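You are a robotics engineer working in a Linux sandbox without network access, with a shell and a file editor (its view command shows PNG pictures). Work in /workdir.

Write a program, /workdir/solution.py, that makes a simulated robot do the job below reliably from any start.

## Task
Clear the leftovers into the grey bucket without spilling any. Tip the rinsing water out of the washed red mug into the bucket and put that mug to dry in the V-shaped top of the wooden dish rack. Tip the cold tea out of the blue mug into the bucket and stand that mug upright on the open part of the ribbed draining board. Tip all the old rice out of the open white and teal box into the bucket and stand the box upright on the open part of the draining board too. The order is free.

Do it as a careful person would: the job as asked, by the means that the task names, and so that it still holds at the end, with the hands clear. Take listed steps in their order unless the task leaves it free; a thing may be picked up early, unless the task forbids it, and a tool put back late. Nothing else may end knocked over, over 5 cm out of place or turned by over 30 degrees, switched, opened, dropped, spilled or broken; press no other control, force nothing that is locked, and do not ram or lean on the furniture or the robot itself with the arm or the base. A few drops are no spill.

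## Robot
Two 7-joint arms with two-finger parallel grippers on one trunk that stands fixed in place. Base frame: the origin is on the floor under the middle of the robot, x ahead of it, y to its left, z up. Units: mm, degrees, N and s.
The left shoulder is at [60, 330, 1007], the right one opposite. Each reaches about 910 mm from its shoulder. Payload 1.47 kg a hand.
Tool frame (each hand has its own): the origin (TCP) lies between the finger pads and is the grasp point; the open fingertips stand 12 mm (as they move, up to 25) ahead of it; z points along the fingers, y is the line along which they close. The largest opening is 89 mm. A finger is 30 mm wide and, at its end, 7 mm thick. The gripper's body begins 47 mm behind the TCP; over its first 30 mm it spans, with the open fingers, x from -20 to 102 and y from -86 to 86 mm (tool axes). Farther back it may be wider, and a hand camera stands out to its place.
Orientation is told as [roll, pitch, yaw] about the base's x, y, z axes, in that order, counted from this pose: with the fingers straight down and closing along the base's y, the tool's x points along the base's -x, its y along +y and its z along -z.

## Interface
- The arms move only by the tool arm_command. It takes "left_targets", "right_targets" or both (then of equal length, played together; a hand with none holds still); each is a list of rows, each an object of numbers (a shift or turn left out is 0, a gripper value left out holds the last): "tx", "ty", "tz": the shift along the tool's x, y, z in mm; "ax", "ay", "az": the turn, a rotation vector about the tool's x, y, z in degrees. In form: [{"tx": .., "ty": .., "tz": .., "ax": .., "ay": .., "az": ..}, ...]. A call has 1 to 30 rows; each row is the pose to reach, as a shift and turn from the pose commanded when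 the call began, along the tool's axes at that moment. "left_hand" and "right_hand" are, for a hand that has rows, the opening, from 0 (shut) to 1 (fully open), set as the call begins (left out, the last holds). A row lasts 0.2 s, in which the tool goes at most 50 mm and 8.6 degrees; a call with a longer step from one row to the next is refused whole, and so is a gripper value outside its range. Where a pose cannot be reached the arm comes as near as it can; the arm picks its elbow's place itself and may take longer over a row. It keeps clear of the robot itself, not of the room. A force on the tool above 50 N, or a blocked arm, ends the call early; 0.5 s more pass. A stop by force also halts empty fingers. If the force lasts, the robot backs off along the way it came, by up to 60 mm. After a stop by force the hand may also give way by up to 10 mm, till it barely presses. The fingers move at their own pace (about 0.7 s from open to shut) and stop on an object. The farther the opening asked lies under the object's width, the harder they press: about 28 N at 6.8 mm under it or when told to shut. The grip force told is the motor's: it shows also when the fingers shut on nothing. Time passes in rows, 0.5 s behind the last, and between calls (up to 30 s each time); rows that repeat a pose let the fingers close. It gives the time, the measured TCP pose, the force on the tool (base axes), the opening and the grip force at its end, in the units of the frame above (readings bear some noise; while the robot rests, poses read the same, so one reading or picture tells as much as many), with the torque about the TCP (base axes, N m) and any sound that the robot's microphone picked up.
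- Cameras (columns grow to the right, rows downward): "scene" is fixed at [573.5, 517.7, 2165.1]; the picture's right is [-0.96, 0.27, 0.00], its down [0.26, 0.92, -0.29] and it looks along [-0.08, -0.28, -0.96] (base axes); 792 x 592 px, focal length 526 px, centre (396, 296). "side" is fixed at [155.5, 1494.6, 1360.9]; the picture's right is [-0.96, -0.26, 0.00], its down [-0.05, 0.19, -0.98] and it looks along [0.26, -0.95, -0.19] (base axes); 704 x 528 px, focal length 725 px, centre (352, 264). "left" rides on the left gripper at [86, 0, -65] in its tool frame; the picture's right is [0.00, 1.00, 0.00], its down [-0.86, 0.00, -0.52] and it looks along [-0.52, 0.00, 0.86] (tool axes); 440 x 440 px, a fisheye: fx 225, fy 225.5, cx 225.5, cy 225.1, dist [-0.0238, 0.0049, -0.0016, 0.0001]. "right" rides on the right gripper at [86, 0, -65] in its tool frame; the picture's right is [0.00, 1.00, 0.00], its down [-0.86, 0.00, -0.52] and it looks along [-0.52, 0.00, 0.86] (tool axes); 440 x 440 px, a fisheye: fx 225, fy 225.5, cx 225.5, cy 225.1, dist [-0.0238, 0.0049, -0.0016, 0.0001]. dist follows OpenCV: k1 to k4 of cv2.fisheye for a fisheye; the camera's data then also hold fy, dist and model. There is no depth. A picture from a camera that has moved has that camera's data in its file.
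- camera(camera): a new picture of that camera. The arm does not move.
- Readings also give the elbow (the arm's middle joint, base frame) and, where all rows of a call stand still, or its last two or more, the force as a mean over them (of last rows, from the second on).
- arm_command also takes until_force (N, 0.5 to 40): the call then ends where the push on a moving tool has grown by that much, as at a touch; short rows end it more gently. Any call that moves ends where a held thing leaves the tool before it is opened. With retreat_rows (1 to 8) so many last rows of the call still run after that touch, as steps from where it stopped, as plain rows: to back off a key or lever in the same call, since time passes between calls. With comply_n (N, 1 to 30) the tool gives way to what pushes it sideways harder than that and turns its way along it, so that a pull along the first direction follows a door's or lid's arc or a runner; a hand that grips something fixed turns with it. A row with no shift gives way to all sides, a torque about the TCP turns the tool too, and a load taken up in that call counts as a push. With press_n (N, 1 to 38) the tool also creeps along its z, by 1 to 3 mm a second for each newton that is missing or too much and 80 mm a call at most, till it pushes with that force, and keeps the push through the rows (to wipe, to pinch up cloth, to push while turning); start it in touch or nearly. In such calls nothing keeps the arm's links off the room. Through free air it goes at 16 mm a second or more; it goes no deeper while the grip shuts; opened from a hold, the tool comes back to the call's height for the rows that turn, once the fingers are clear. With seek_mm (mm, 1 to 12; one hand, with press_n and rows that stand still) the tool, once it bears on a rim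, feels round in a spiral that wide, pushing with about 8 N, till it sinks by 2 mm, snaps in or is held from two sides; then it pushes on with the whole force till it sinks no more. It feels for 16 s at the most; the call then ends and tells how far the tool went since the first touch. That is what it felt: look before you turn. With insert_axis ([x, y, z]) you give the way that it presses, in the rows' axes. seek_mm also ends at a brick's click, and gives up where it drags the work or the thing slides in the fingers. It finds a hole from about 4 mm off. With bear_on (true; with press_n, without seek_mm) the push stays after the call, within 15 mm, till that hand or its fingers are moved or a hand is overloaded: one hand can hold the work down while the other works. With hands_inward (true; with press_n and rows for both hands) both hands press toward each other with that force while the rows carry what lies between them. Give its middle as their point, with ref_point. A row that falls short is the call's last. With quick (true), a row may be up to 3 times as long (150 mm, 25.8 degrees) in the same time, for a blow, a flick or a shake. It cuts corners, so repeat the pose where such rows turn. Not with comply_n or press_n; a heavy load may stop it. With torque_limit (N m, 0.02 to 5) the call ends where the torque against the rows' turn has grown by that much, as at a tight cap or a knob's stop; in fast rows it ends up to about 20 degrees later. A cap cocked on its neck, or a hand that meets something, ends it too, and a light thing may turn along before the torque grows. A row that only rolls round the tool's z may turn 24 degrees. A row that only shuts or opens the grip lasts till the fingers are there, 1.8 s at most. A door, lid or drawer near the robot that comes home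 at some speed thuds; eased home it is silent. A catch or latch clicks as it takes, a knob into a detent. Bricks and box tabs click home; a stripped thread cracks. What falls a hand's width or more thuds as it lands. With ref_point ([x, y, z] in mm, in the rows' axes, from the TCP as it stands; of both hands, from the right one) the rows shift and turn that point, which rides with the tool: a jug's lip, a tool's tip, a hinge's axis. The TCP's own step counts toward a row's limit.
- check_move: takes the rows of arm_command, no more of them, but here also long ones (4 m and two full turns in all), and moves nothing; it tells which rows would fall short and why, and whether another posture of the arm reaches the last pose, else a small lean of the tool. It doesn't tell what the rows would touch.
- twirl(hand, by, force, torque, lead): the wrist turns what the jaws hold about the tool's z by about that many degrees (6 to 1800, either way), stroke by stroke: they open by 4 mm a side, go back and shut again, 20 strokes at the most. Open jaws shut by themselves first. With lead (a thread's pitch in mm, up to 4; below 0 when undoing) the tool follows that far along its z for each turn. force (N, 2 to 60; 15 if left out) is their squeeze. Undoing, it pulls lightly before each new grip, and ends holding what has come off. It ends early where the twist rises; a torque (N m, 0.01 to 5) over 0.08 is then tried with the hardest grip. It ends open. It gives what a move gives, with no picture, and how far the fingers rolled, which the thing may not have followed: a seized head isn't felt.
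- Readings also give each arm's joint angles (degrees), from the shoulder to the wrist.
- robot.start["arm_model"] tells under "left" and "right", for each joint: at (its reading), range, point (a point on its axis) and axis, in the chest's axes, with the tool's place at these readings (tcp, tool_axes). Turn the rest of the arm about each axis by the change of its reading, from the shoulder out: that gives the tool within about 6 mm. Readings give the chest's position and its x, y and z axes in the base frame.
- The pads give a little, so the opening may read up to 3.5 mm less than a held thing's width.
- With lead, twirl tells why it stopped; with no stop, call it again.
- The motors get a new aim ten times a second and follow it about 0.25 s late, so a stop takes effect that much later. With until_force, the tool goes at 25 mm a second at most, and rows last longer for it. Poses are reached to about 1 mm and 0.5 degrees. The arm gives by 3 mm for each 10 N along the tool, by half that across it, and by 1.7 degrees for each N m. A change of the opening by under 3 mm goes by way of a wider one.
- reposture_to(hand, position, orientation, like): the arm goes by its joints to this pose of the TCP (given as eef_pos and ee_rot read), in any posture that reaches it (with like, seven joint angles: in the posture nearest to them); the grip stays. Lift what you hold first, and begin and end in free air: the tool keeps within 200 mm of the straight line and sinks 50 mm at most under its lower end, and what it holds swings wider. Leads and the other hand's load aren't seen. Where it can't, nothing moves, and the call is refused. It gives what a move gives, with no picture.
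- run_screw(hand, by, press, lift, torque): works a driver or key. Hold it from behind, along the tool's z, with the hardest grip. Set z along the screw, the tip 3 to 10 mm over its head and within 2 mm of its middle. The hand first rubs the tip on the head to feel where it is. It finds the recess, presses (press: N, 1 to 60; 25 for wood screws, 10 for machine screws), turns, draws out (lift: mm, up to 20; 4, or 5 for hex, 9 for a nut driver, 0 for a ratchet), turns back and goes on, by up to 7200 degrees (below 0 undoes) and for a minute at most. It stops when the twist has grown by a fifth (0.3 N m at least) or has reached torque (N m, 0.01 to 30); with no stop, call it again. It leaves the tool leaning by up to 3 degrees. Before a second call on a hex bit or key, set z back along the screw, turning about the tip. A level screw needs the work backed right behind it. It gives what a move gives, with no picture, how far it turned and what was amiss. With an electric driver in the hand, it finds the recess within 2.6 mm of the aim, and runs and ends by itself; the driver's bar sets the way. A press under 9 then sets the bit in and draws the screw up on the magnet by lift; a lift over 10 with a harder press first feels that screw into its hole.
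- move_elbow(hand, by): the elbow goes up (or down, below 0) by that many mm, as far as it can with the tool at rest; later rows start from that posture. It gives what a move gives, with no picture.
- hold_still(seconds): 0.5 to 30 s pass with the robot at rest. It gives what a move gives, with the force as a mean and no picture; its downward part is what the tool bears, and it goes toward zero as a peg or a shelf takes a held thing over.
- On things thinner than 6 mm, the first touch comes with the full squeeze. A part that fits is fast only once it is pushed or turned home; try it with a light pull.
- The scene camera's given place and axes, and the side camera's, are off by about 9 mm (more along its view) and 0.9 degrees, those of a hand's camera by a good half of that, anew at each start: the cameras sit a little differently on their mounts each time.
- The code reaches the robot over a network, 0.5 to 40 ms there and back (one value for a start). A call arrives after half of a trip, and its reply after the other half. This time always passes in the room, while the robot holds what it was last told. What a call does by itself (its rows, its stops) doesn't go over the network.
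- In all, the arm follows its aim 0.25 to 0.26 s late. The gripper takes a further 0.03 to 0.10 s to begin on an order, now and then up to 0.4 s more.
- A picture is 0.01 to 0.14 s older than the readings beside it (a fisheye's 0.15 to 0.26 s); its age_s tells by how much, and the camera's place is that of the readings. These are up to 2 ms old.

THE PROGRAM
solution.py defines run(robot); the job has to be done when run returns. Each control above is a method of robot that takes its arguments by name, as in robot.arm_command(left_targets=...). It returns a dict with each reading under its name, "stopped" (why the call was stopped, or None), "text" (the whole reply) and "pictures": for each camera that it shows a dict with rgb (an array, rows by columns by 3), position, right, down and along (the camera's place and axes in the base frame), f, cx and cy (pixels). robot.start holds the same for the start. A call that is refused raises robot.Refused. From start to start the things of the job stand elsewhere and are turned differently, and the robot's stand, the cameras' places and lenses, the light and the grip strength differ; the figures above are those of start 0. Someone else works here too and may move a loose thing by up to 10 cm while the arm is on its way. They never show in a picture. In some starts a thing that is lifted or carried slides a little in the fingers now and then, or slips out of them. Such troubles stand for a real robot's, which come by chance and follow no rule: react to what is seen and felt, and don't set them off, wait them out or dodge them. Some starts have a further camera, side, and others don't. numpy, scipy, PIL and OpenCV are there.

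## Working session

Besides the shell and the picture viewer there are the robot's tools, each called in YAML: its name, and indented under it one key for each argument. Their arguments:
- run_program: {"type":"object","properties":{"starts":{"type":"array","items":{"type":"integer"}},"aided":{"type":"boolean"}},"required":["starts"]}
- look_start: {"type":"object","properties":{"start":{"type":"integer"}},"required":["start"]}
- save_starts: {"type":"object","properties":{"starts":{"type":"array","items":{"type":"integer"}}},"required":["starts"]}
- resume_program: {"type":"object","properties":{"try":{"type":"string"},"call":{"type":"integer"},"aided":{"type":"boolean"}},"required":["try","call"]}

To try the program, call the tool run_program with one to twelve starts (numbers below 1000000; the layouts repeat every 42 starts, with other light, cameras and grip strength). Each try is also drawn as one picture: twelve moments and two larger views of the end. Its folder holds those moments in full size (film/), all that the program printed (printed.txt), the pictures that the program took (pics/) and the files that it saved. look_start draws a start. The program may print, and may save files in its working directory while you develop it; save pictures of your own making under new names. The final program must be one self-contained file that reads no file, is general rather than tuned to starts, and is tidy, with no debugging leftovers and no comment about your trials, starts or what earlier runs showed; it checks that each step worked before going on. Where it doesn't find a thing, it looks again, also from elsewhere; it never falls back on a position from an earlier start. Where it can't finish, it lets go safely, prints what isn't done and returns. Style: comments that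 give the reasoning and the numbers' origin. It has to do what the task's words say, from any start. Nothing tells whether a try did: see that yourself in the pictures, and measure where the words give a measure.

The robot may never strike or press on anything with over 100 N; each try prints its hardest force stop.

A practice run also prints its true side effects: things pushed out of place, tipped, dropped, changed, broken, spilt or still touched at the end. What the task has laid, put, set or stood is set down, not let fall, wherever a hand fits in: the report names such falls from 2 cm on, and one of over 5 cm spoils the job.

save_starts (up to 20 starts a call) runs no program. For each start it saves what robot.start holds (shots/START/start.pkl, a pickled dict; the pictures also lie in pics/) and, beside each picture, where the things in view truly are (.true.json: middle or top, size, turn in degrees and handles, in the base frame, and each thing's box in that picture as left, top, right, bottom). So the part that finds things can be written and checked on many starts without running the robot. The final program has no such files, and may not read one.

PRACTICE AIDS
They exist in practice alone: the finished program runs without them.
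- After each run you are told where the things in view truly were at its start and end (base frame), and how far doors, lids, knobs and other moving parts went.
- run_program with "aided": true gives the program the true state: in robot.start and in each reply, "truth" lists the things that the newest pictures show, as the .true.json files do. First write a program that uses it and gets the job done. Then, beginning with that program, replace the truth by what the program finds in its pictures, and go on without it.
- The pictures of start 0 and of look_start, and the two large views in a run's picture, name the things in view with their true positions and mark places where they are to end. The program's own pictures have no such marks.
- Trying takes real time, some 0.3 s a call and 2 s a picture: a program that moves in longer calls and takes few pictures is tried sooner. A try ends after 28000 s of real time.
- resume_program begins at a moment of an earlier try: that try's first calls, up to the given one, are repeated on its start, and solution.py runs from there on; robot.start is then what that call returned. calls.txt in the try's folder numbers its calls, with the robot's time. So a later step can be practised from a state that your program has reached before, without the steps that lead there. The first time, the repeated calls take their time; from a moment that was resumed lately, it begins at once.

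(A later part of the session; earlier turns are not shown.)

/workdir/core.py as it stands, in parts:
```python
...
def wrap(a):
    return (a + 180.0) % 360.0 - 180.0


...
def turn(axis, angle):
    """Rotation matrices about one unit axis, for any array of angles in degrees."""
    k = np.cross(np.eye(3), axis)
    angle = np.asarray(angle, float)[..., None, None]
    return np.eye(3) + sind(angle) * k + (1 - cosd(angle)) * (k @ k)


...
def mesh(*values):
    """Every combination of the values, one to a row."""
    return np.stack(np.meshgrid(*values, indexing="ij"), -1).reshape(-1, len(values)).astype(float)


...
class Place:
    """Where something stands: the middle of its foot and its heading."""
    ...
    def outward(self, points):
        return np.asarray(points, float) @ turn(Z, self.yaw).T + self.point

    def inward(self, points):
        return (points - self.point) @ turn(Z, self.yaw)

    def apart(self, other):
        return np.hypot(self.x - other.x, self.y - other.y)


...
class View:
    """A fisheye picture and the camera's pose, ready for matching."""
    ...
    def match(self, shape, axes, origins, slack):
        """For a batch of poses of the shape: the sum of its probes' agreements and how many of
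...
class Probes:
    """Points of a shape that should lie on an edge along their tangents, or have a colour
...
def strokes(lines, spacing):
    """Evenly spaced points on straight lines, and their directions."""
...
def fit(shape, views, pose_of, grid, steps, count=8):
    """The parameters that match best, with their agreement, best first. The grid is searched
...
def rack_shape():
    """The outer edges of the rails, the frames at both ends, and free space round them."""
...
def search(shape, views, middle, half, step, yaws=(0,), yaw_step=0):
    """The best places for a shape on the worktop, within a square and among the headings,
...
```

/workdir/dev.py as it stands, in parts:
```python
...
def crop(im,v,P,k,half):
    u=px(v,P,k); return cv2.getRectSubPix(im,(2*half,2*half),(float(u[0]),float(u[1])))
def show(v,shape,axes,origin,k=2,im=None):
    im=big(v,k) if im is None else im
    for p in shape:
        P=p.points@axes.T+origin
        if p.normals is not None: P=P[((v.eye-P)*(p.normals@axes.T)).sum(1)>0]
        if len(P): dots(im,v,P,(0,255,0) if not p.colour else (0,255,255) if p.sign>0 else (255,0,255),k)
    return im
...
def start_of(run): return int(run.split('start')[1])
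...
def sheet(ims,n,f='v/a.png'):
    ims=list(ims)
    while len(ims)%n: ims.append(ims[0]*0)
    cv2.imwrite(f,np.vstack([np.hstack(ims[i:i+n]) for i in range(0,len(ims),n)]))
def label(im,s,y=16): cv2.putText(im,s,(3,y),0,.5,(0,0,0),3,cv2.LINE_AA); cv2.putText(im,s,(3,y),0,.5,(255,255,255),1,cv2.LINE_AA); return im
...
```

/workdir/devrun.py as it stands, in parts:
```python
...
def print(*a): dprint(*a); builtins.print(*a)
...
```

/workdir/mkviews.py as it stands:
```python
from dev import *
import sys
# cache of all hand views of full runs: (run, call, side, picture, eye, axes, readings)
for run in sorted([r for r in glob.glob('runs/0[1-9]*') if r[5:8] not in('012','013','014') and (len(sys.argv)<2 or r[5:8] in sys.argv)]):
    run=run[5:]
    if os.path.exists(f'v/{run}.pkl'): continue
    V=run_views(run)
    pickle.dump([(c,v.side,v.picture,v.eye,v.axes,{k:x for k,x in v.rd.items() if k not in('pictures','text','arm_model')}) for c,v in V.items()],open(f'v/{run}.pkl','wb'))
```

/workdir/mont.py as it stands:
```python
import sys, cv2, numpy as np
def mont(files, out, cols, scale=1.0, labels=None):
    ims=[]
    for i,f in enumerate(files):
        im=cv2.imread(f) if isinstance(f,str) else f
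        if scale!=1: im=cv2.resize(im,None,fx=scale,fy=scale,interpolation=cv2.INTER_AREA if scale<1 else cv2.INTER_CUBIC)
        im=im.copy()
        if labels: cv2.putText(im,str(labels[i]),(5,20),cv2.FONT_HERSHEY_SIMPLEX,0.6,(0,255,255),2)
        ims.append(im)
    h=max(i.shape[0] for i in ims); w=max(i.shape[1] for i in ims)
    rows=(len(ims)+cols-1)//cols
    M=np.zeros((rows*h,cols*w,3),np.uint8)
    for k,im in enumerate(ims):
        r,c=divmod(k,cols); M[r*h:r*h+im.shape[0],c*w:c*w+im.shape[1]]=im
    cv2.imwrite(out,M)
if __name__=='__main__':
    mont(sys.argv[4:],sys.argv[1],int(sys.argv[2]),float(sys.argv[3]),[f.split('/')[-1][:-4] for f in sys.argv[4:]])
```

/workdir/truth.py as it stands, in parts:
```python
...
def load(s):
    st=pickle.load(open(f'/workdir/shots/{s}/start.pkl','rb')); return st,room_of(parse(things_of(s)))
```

View /workdir/v/a.png

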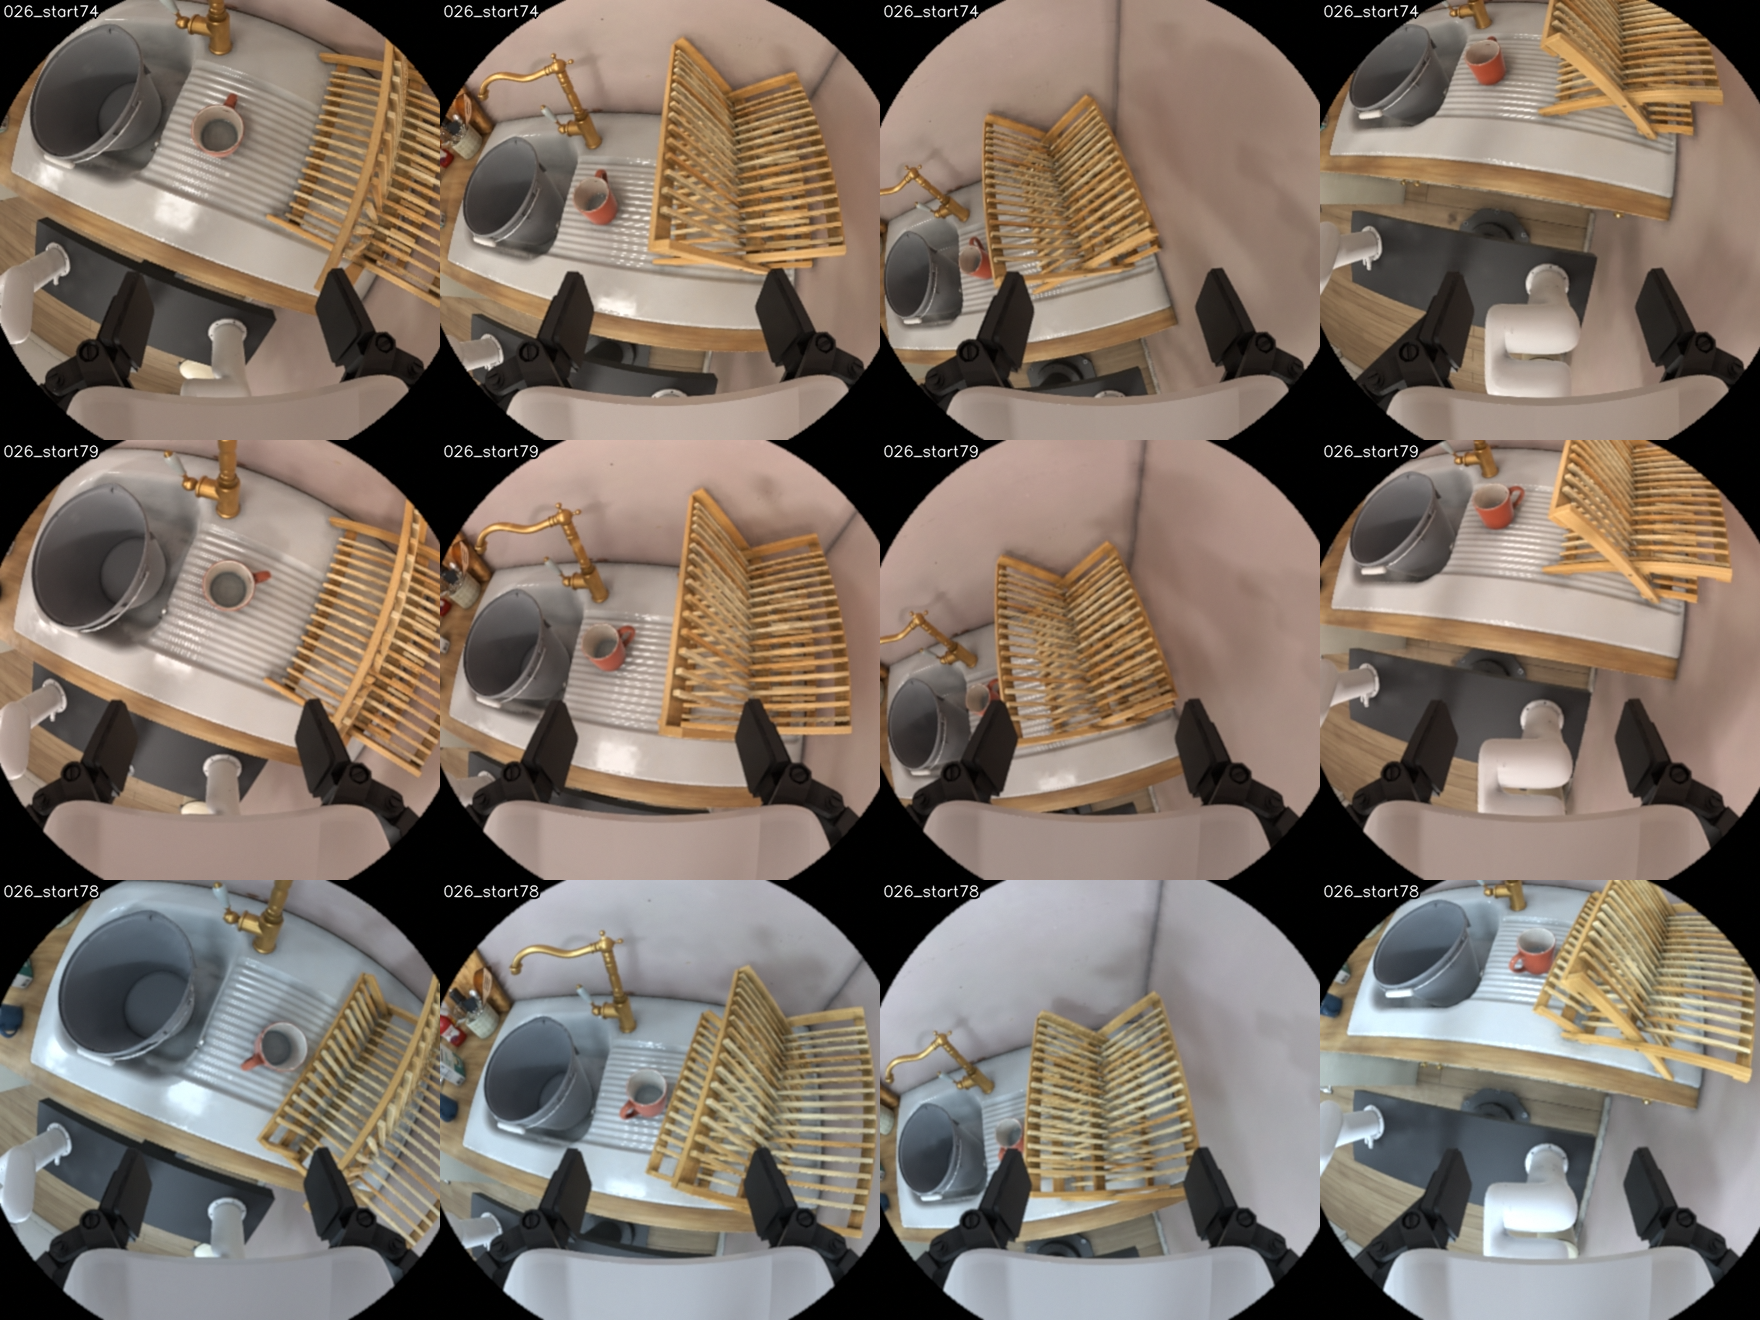

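```bash
cd /workdir && cat > z6.py <<'E'
# rack shape bench
from dev import *
import sys,time
def rails(*places): return strokes([((-185, y, z), (185, y, z)) for y, z in places], 14)
def frames(*xs): return strokes([((x, -30, 168), (x, -125, 270)) for x in xs], 10)
def lowframes(*xs): return strokes([((x, 35, 165), (x, 125, 240)) for x in xs], 10)
OVER=np.array([0,0.956,0.294])
def shapeA():
    ends = strokes([((s*197, 110, 25), (s*197, -120, 262)) for s in (-1,1)]+[((s*182, 25, 150), (s*182, 130, 238)) for s in (-1,1)], 14)[0]
    return [Probes(*rails((190, 79)), normals=OVER, weight=1.5), Probes(*rails((141, 238)), weight=1.5), Probes(*rails((-133, 271)),weight=1.5),
            Probes(*frames(-203,-191,203,191), weight=1.3),
            Probes(rails((180, 75), (132, 234), (-124, 262))[0], colour="wood"),
            Probes(ends, colour="wood", weight=0.5),
            Probes(rails((204, 79))[0], colour="wood", sign=-1, normals=OVER, weight=0.5),
            Probes(rails((158, 238))[0], colour="wood", sign=-1, normals=-OVER, weight=0.5),
            Probes(rails((-150, 280))[0], colour="wood", sign=-1, normals=Y, weight=0.5),
            Probes(rails((-150, 5))[0], colour="wood", sign=-1, normals=-Y, weight=0.5),
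            Probes(frames(-225,225)[0], colour="wood", sign=-1, weight=0.5)]
def views(L): return [View(*x) for x in L]
def bench(shape,D,only=None):
    for run,L in D.items():
        s=start_of(run)%42
        if only and s not in only: continue
        room=load(s)[1]; V=views(L); t0=time.time()
        res=[]
        for flip in (0,180):
            P,S=search(shape,V,room.sink.outward((250,-845,0)),130,10,np.arange(-30,31,3)+flip,3); res+=list(zip(S,P))
        res.sort(key=lambda x:-x[0]); good=[(a,p) for a,p in res if p.apart(room.rack)<25 and abs(wrap(p.yaw-room.rack.yaw))<5]; bad=[(a,p) for a,p in res if (a,p) not in good]
        fl=[(a,p) for a,p in bad if abs(wrap(p.yaw-room.rack.yaw))>90]
        g=good[0] if good else (0,room.rack); e=room.rack.inward(g[1].point)
        print(f'{run:18s} L{s:2d} yaw{room.rack.yaw:5.0f} good {g[0]:.2f} err {e[0]:5.1f} {e[1]:5.1f} {wrap(g[1].yaw-room.rack.yaw):4.1f} | bad {bad[0][0]:.2f} flipped {fl[0][0]:.2f} {time.time()-t0:.0f}s',flush=True)
if __name__=='__main__':
    D=pickle.load(open('v/sv26.pkl','rb'))
    bench(shapeA(),D)
    print('old'); bench(rack_shape(),D)
E
python3 z6.py
```

```text
026_start116       L32 yaw  182 good 0.44 err  -8.0  -5.0  1.2 | bad 0.42 flipped 0.18 25s
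026_start121       L37 yaw  179 good 0.45 err -15.5  -1.9  0.3 | bad 0.42 flipped 0.19 20s
026_start63        L21 yaw   18 good 0.56 err   4.7  -2.6 -0.3 | bad 0.49 flipped 0.14 21s
026_start74        L32 yaw  182 good 0.43 err  -5.7  -4.3  1.2 | bad 0.40 flipped 0.18 19s
026_start78        L36 yaw  -12 good 0.47 err   0.5  -0.1  0.8 | bad 0.42 flipped 0.12 23s
026_start79        L37 yaw  179 good 0.43 err  -6.1  -6.8  1.4 | bad 0.40 flipped 0.17 19s
026_start81        L39 yaw    0 good 0.62 err  -0.5  -2.2  0.2 | bad 0.55 flipped 0.12 21s
old
026_start116       L32 yaw  182 good 0.16 err  -2.0  -6.9  0.5 | bad 0.18 flipped 0.18 16s
026_start121       L37 yaw  179 good 0.14 err -15.0   3.8 -1.7 | bad 0.19 flipped 0.19 19s
026_start63        L21 yaw   18 good 0.57 err   3.6  -1.7  0.2 | bad 0.50 flipped 0.13 20s
026_start74        L32 yaw  182 good 0.14 err  -9.2   1.4 -1.2 | bad 0.18 flipped 0.18 23s
026_start78        L36 yaw  -12 good 0.45 err   0.8   1.5  1.2 | bad 0.39 flipped 0.07 21s
026_start79        L37 yaw  179 good 0.11 err -22.4  -1.4 -1.7 | bad 0.17 flipped 0.17 23s
026_start81        L39 yaw    0 good 0.64 err  -0.0  -2.2  0.1 | bad 0.56 flipped 0.11 21s
```

```bash
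cd /workdir && cat > z7.py <<'E'
from z6 import *
D=pickle.load(open('v/sv26.pkl','rb')); ims=[]
sh=shapeA()
for run in sys.argv[1:]:
    room=load(start_of(run)%42)[1]; V=views(D[run]); r=room.rack
    rows,sc=fit(sh,V,upright,mesh(r.x+np.arange(-20,21,10),r.y+np.arange(-10,11,10),r.yaw+np.arange(-3,4,3)),(10,10,3),count=3)
    p=Place(*rows[0])
    for v in V[1:4]:
        im=show(v,sh,turn(Z,p.yaw),p.point,k=3); ims.append(crop(im,v,p.point+150*Z,3,330))
sheet(ims,3)
E
python3 z7.py 026_start121 026_start81
```

```text
(no output)
```

View /workdir/v/a.png

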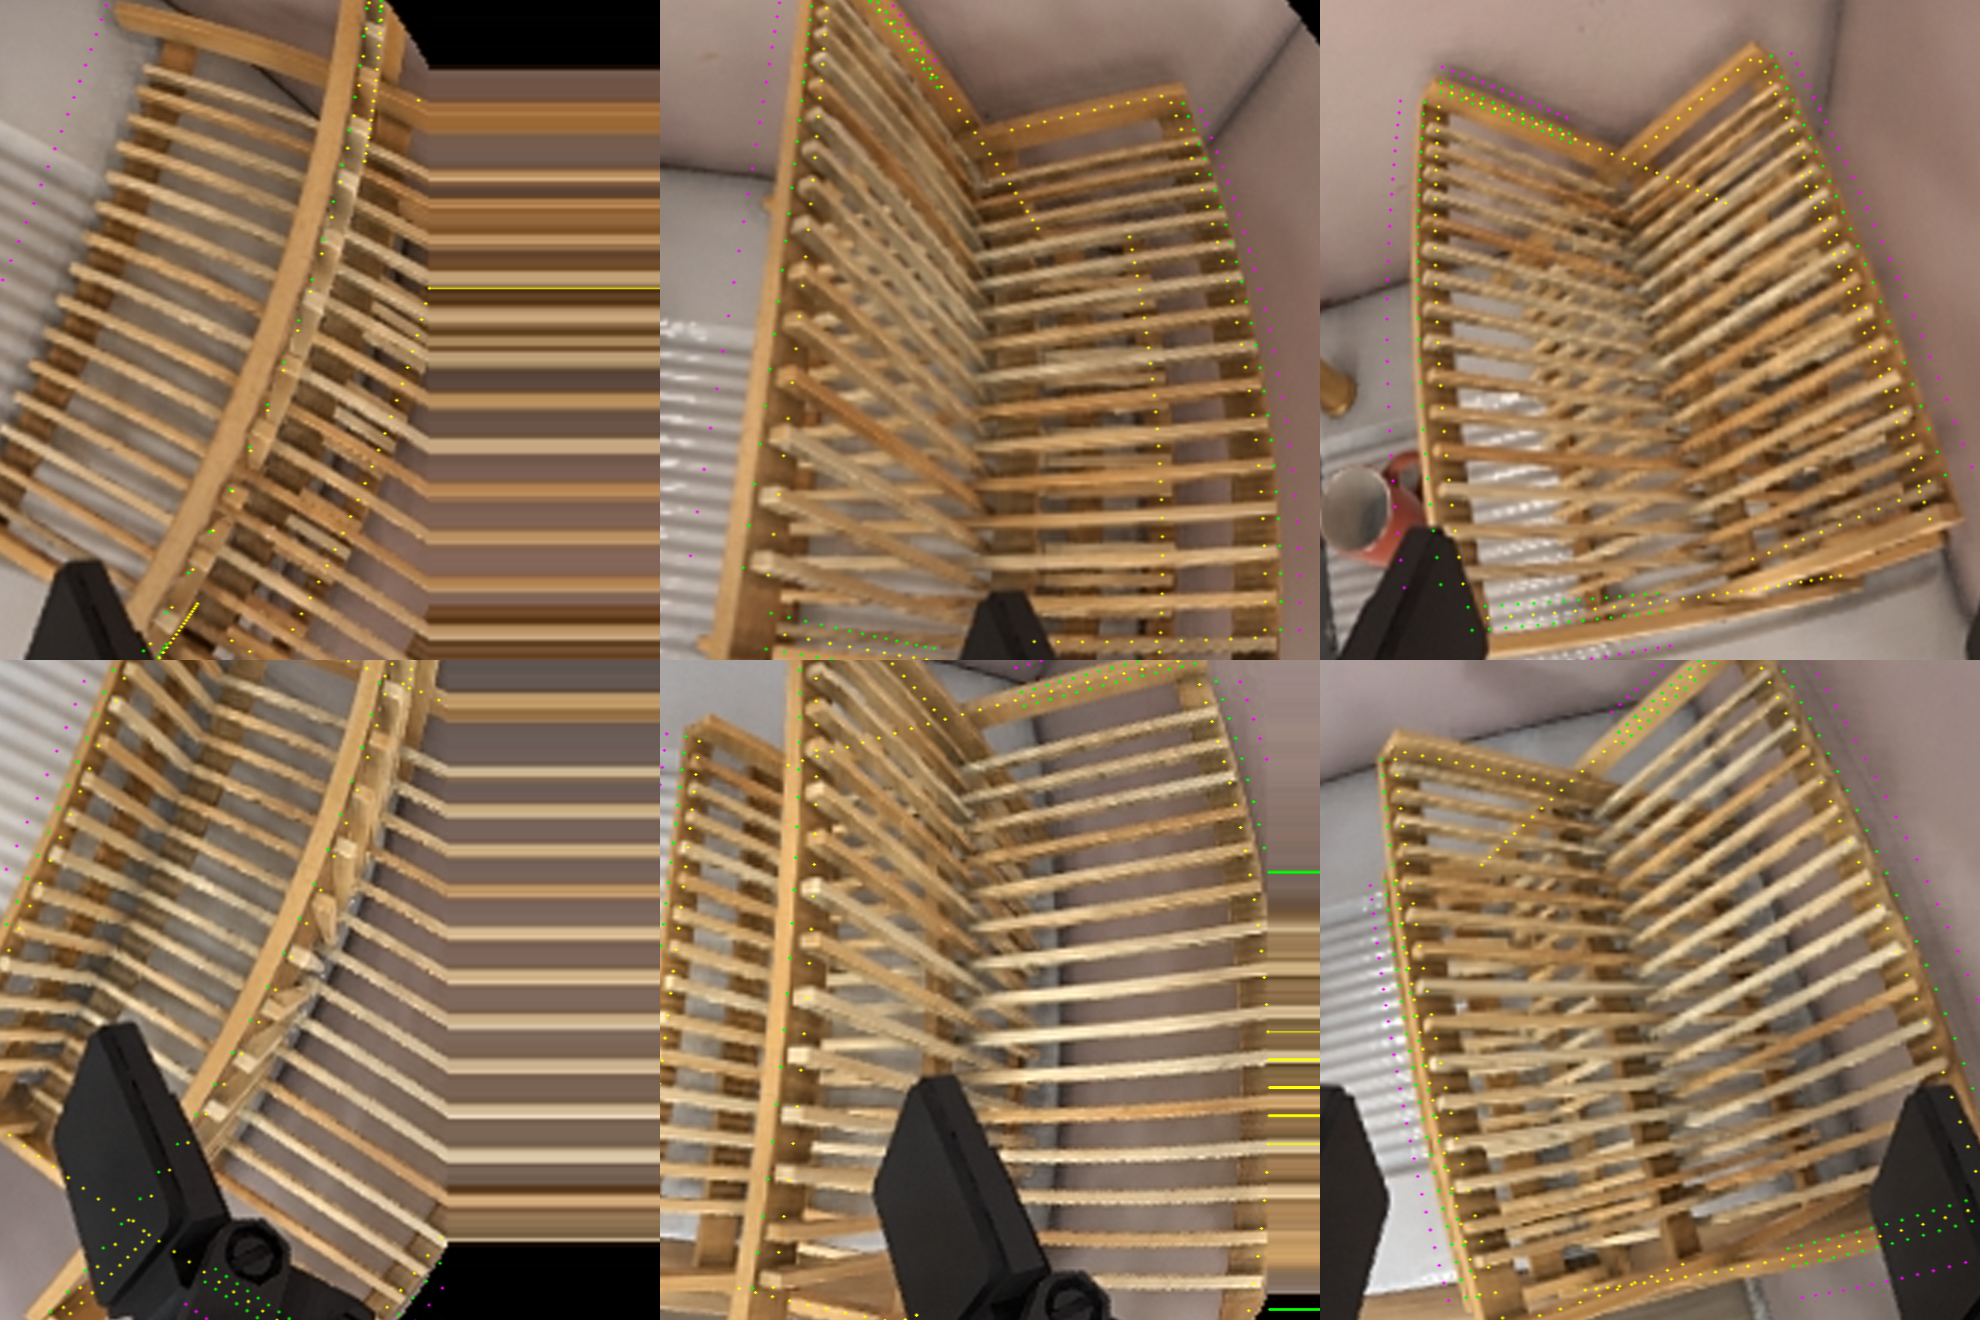

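```bash
cd /workdir && cat > z8.py <<'E'
from z6 import *
D=pickle.load(open('v/sv26.pkl','rb'))
groups={'rev':['026_start116','026_start121','026_start74','026_start79'],'norm':['026_start63','026_start78','026_start81']}
ims=[]
def heat(M,lab,xs,ys):
    im=cv2.applyColorMap(np.clip((M+0.2)*255/1.0,0,255).astype(np.uint8)[::-1],cv2.COLORMAP_JET); im=cv2.resize(im,(320,320),interpolation=cv2.INTER_NEAREST)
    i,j=np.unravel_index(M.argmax(),M.shape); label(im,lab); label(im,f'max {M.max():.2f} at {xs[j]},{ys[i]}',34); label(im,f'x {xs[0]}..{xs[-1]} y {ys[0]}..{ys[-1]}',312); return im
for g,runs in groups.items():
    VV=[(views(D[r]),load(start_of(r)%42)[1].rack) for r in runs]
    def scan(pr,offs):
        tot=np.zeros(len(offs)); n=0
        for V,r in VV:
            A=np.tile(turn(Z,r.yaw),(len(offs),1,1)); O=r.outward(offs)
            for v in V:
                a,b=v.match([pr],A,O,0); tot+=a; n+=b
        return tot/(n+0.2)
    ds=np.arange(-30,31,1)
    for name,(y,z) in (('high rail',(-133,265)),('low rail',(141,238)),('shelf',(190,79))):
        o=mesh(ds,ds); M=scan(Probes(*rails((y,z))),np.column_stack([0*o[:,0],o[:,1],o[:,0]])).reshape(len(ds),-1); ims.append(heat(M,g+' '+name,y+ds,z+ds))
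    for name,fr,x0 in (('high',frames,197),('low',lowframes,182)):
        for s in (-1,1):
            o=mesh(ds,ds); M=scan(Probes(*fr(s*x0)),np.column_stack([o[:,1],0*o[:,0],o[:,0]])).reshape(len(ds),-1); ims.append(heat(M,f'{g} {name} frame',s*x0+ds,ds))
sheet(ims,7)
E
python3 z8.py
```

```text
(no output)
```

View /workdir/v/a.png

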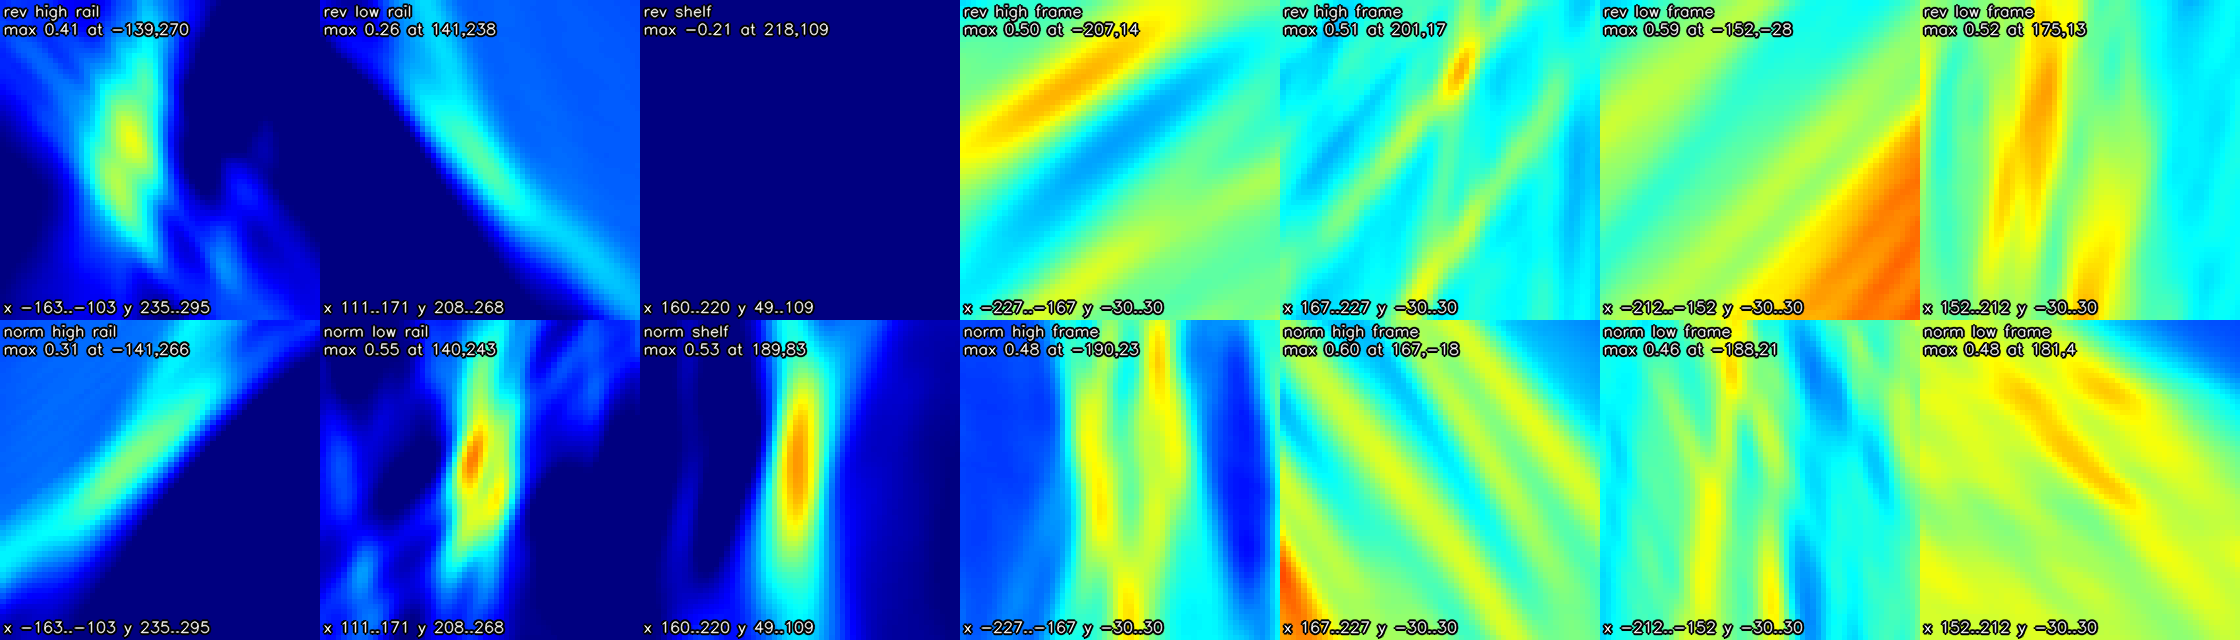

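```bash
cd /workdir && cat > z9.py <<'E'
from z6 import *
def both_ends(x,a,b): return strokes([((s*x,*a),(s*x,*b)) for s in (-1,1)],10)
def shapeB():
    high,low=((-30,183),(-120,280)),((35,178),(125,253))
    def beside(y,z,n): return Probes(rails((y,z))[0],colour="wood",sign=-1,normals=n,weight=0.5)
    return [Probes(*rails((189, 81)), normals=OVER, weight=1.5), Probes(*rails((141, 240),(-138,269)), weight=3),
            Probes(*both_ends(204,*high), weight=1),Probes(*both_ends(191,*high), weight=0.3),
            Probes(rails((180, 75), (132, 234), (-126, 260))[0], colour="wood"),
            Probes(np.vstack([both_ends(197,(110,25),(-120,270))[0],both_ends(182,(25,160),(125,245))[0]]), colour="wood", weight=0.5),
            beside(204,79,OVER),beside(158,238,-OVER),beside(-152,280,Y),beside(-150,5,-Y),
            Probes(both_ends(220,*high)[0], colour="wood", sign=-1, weight=0.5)]
def bench2(shape,D):
    for run,L in D.items():
        s=start_of(run)%42; room=load(s)[1]; V=views(L); t0=time.time()
        P,S=search(shape,V,room.sink.outward((250,-845,0)),130,10,np.r_[np.arange(-30,31,3),np.arange(150,211,3)],3)
        e=room.rack.inward(P[0].point); far=[a for a,p in zip(S,P) if abs(room.rack.inward(p.point)[1])>20 or abs(wrap(p.yaw-room.rack.yaw))>6]
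        print(f'{run:18s} L{s:2d} yaw{room.rack.yaw:5.0f} {S[0]:.2f} err {e[0]:5.1f} {e[1]:5.1f} {wrap(P[0].yaw-room.rack.yaw):4.1f} | far {max(far,default=0):.2f} {time.time()-t0:.0f}s',flush=True)
if __name__=='__main__':
    D=pickle.load(open(f'v/{sys.argv[1]}.pkl','rb'))
    if len(sys.argv)>2: D={k:v for i,(k,v) in enumerate(D.items()) if i%int(sys.argv[2])==int(sys.argv[3])}
    bench2(shapeB(),D)
E
export OMP_NUM_THREADS=1 OPENBLAS_NUM_THREADS=1; (python3 z9.py sv26 > o1.txt; python3 z9.py sv 3 0 >> o1.txt) & (python3 z9.py sv 3 1 > o2.txt; ) ; wait; cat o1.txt o2.txt
```

```text
026_start116       L32 yaw  182 0.47 err  -6.1  -1.3  0.3 | far 0.00 24s
026_start121       L37 yaw  179 0.53 err  -2.0   2.0 -0.1 | far 0.00 19s
026_start63        L21 yaw   18 0.59 err   4.3  -1.4 -0.3 | far 0.00 23s
026_start74        L32 yaw  182 0.53 err  -4.0  -0.6  0.7 | far 0.00 19s
026_start78        L36 yaw  -12 0.49 err   1.0   0.2  1.1 | far 0.00 21s
026_start79        L37 yaw  179 0.48 err  -9.8  -4.1 -0.3 | far 0.00 25s
026_start81        L39 yaw    0 0.62 err  -2.5  -1.5  0.1 | far 0.00 21s
020_start100806    L 6 yaw    7 0.56 err   1.2  -2.7  0.4 | far 0.00 19s
020_start210010    L10 yaw   -2 0.51 err  -0.3   1.0  0.3 | far 0.00 19s
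020_start4748      L 2 yaw   -9 0.50 err  -2.1  -2.1 -0.1 | far 0.00 18s
020_start924011    L11 yaw   -2 0.55 err   3.5  -1.4  0.2 | far 0.00 21s
022_start16807     L 7 yaw   -3 0.50 err   0.4  -2.5 -0.4 | far 0.00 20s
022_start299       L 5 yaw   -2 0.54 err  -0.1  -2.2  0.2 | far 0.00 18s
022_start63005     L 5 yaw   -2 0.53 err   0.4  -2.7  0.2 | far 0.00 17s
022_start8414      L14 yaw   -2 0.56 err   0.2  -1.5  0.2 | far 0.00 19s
023_start336008    L 8 yaw   -2 0.57 err   4.7  -0.9  0.2 | far 0.00 17s
023_start504000    L 0 yaw   -2 0.55 err   2.3  -3.1 -0.2 | far 0.00 18s
023_start714009    L 9 yaw   -2 0.56 err   1.1  -3.3  0.0 | far 0.00 18s
023_start966015    L15 yaw   -2 0.54 err   1.5  -0.8  0.4 | far 0.00 17s
024_start34        L34 yaw   -2 0.56 err   4.5  -0.7  0.4 | far 0.00 18s
024_start37        L37 yaw  179 0.51 err  -0.5   2.7 -0.1 | far 0.00 16s
024_start40        L40 yaw    3 0.56 err   5.4  -1.8  0.6 | far 0.00 18s
020_start1051      L 1 yaw   -2 0.53 err   6.0  -0.8  0.1 | far 0.00 17s
020_start32638     L 4 yaw   -5 0.57 err   1.5  -1.9  0.4 | far 0.00 14s
020_start630013    L13 yaw   -2 0.56 err   1.8  -1.9  0.1 | far 0.00 17s
022_start126028    L28 yaw    6 0.58 err   2.8  -2.1  0.4 | far 0.00 19s
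022_start252018    L18 yaw   -2 0.55 err  -1.9  -3.6 -0.7 | far 0.00 15s
022_start420003    L 3 yaw   -2 0.53 err   7.3  -0.1  0.1 | far 0.00 17s
022_start840017    L17 yaw   -2 0.58 err   3.5  -1.9  0.2 | far 0.00 18s
023_start147016    L16 yaw  -12 0.49 err  -1.8  -1.1  0.1 | far 0.00 20s
023_start357024    L24 yaw   -2 0.56 err   4.8  -3.9 -0.3 | far 0.00 16s
023_start546022    L22 yaw    1 0.56 err  -1.5  -1.3 -0.1 | far 0.00 20s
023_start798023    L23 yaw   -2 0.50 err   1.6  -2.0  0.2 | far 0.00 20s
024_start32        L32 yaw  182 0.46 err  -4.7   1.7 -0.1 | far 0.00 21s
024_start35        L35 yaw   -2 0.50 err  -2.7  -2.3  0.2 | far 0.00 21s
024_start38        L38 yaw   -2 0.53 err  -2.5  -4.6 -0.3 | far 0.00 22s
024_start41        L41 yaw   -2 0.58 err   3.4  -0.2  0.2 | far 0.00 17s
```

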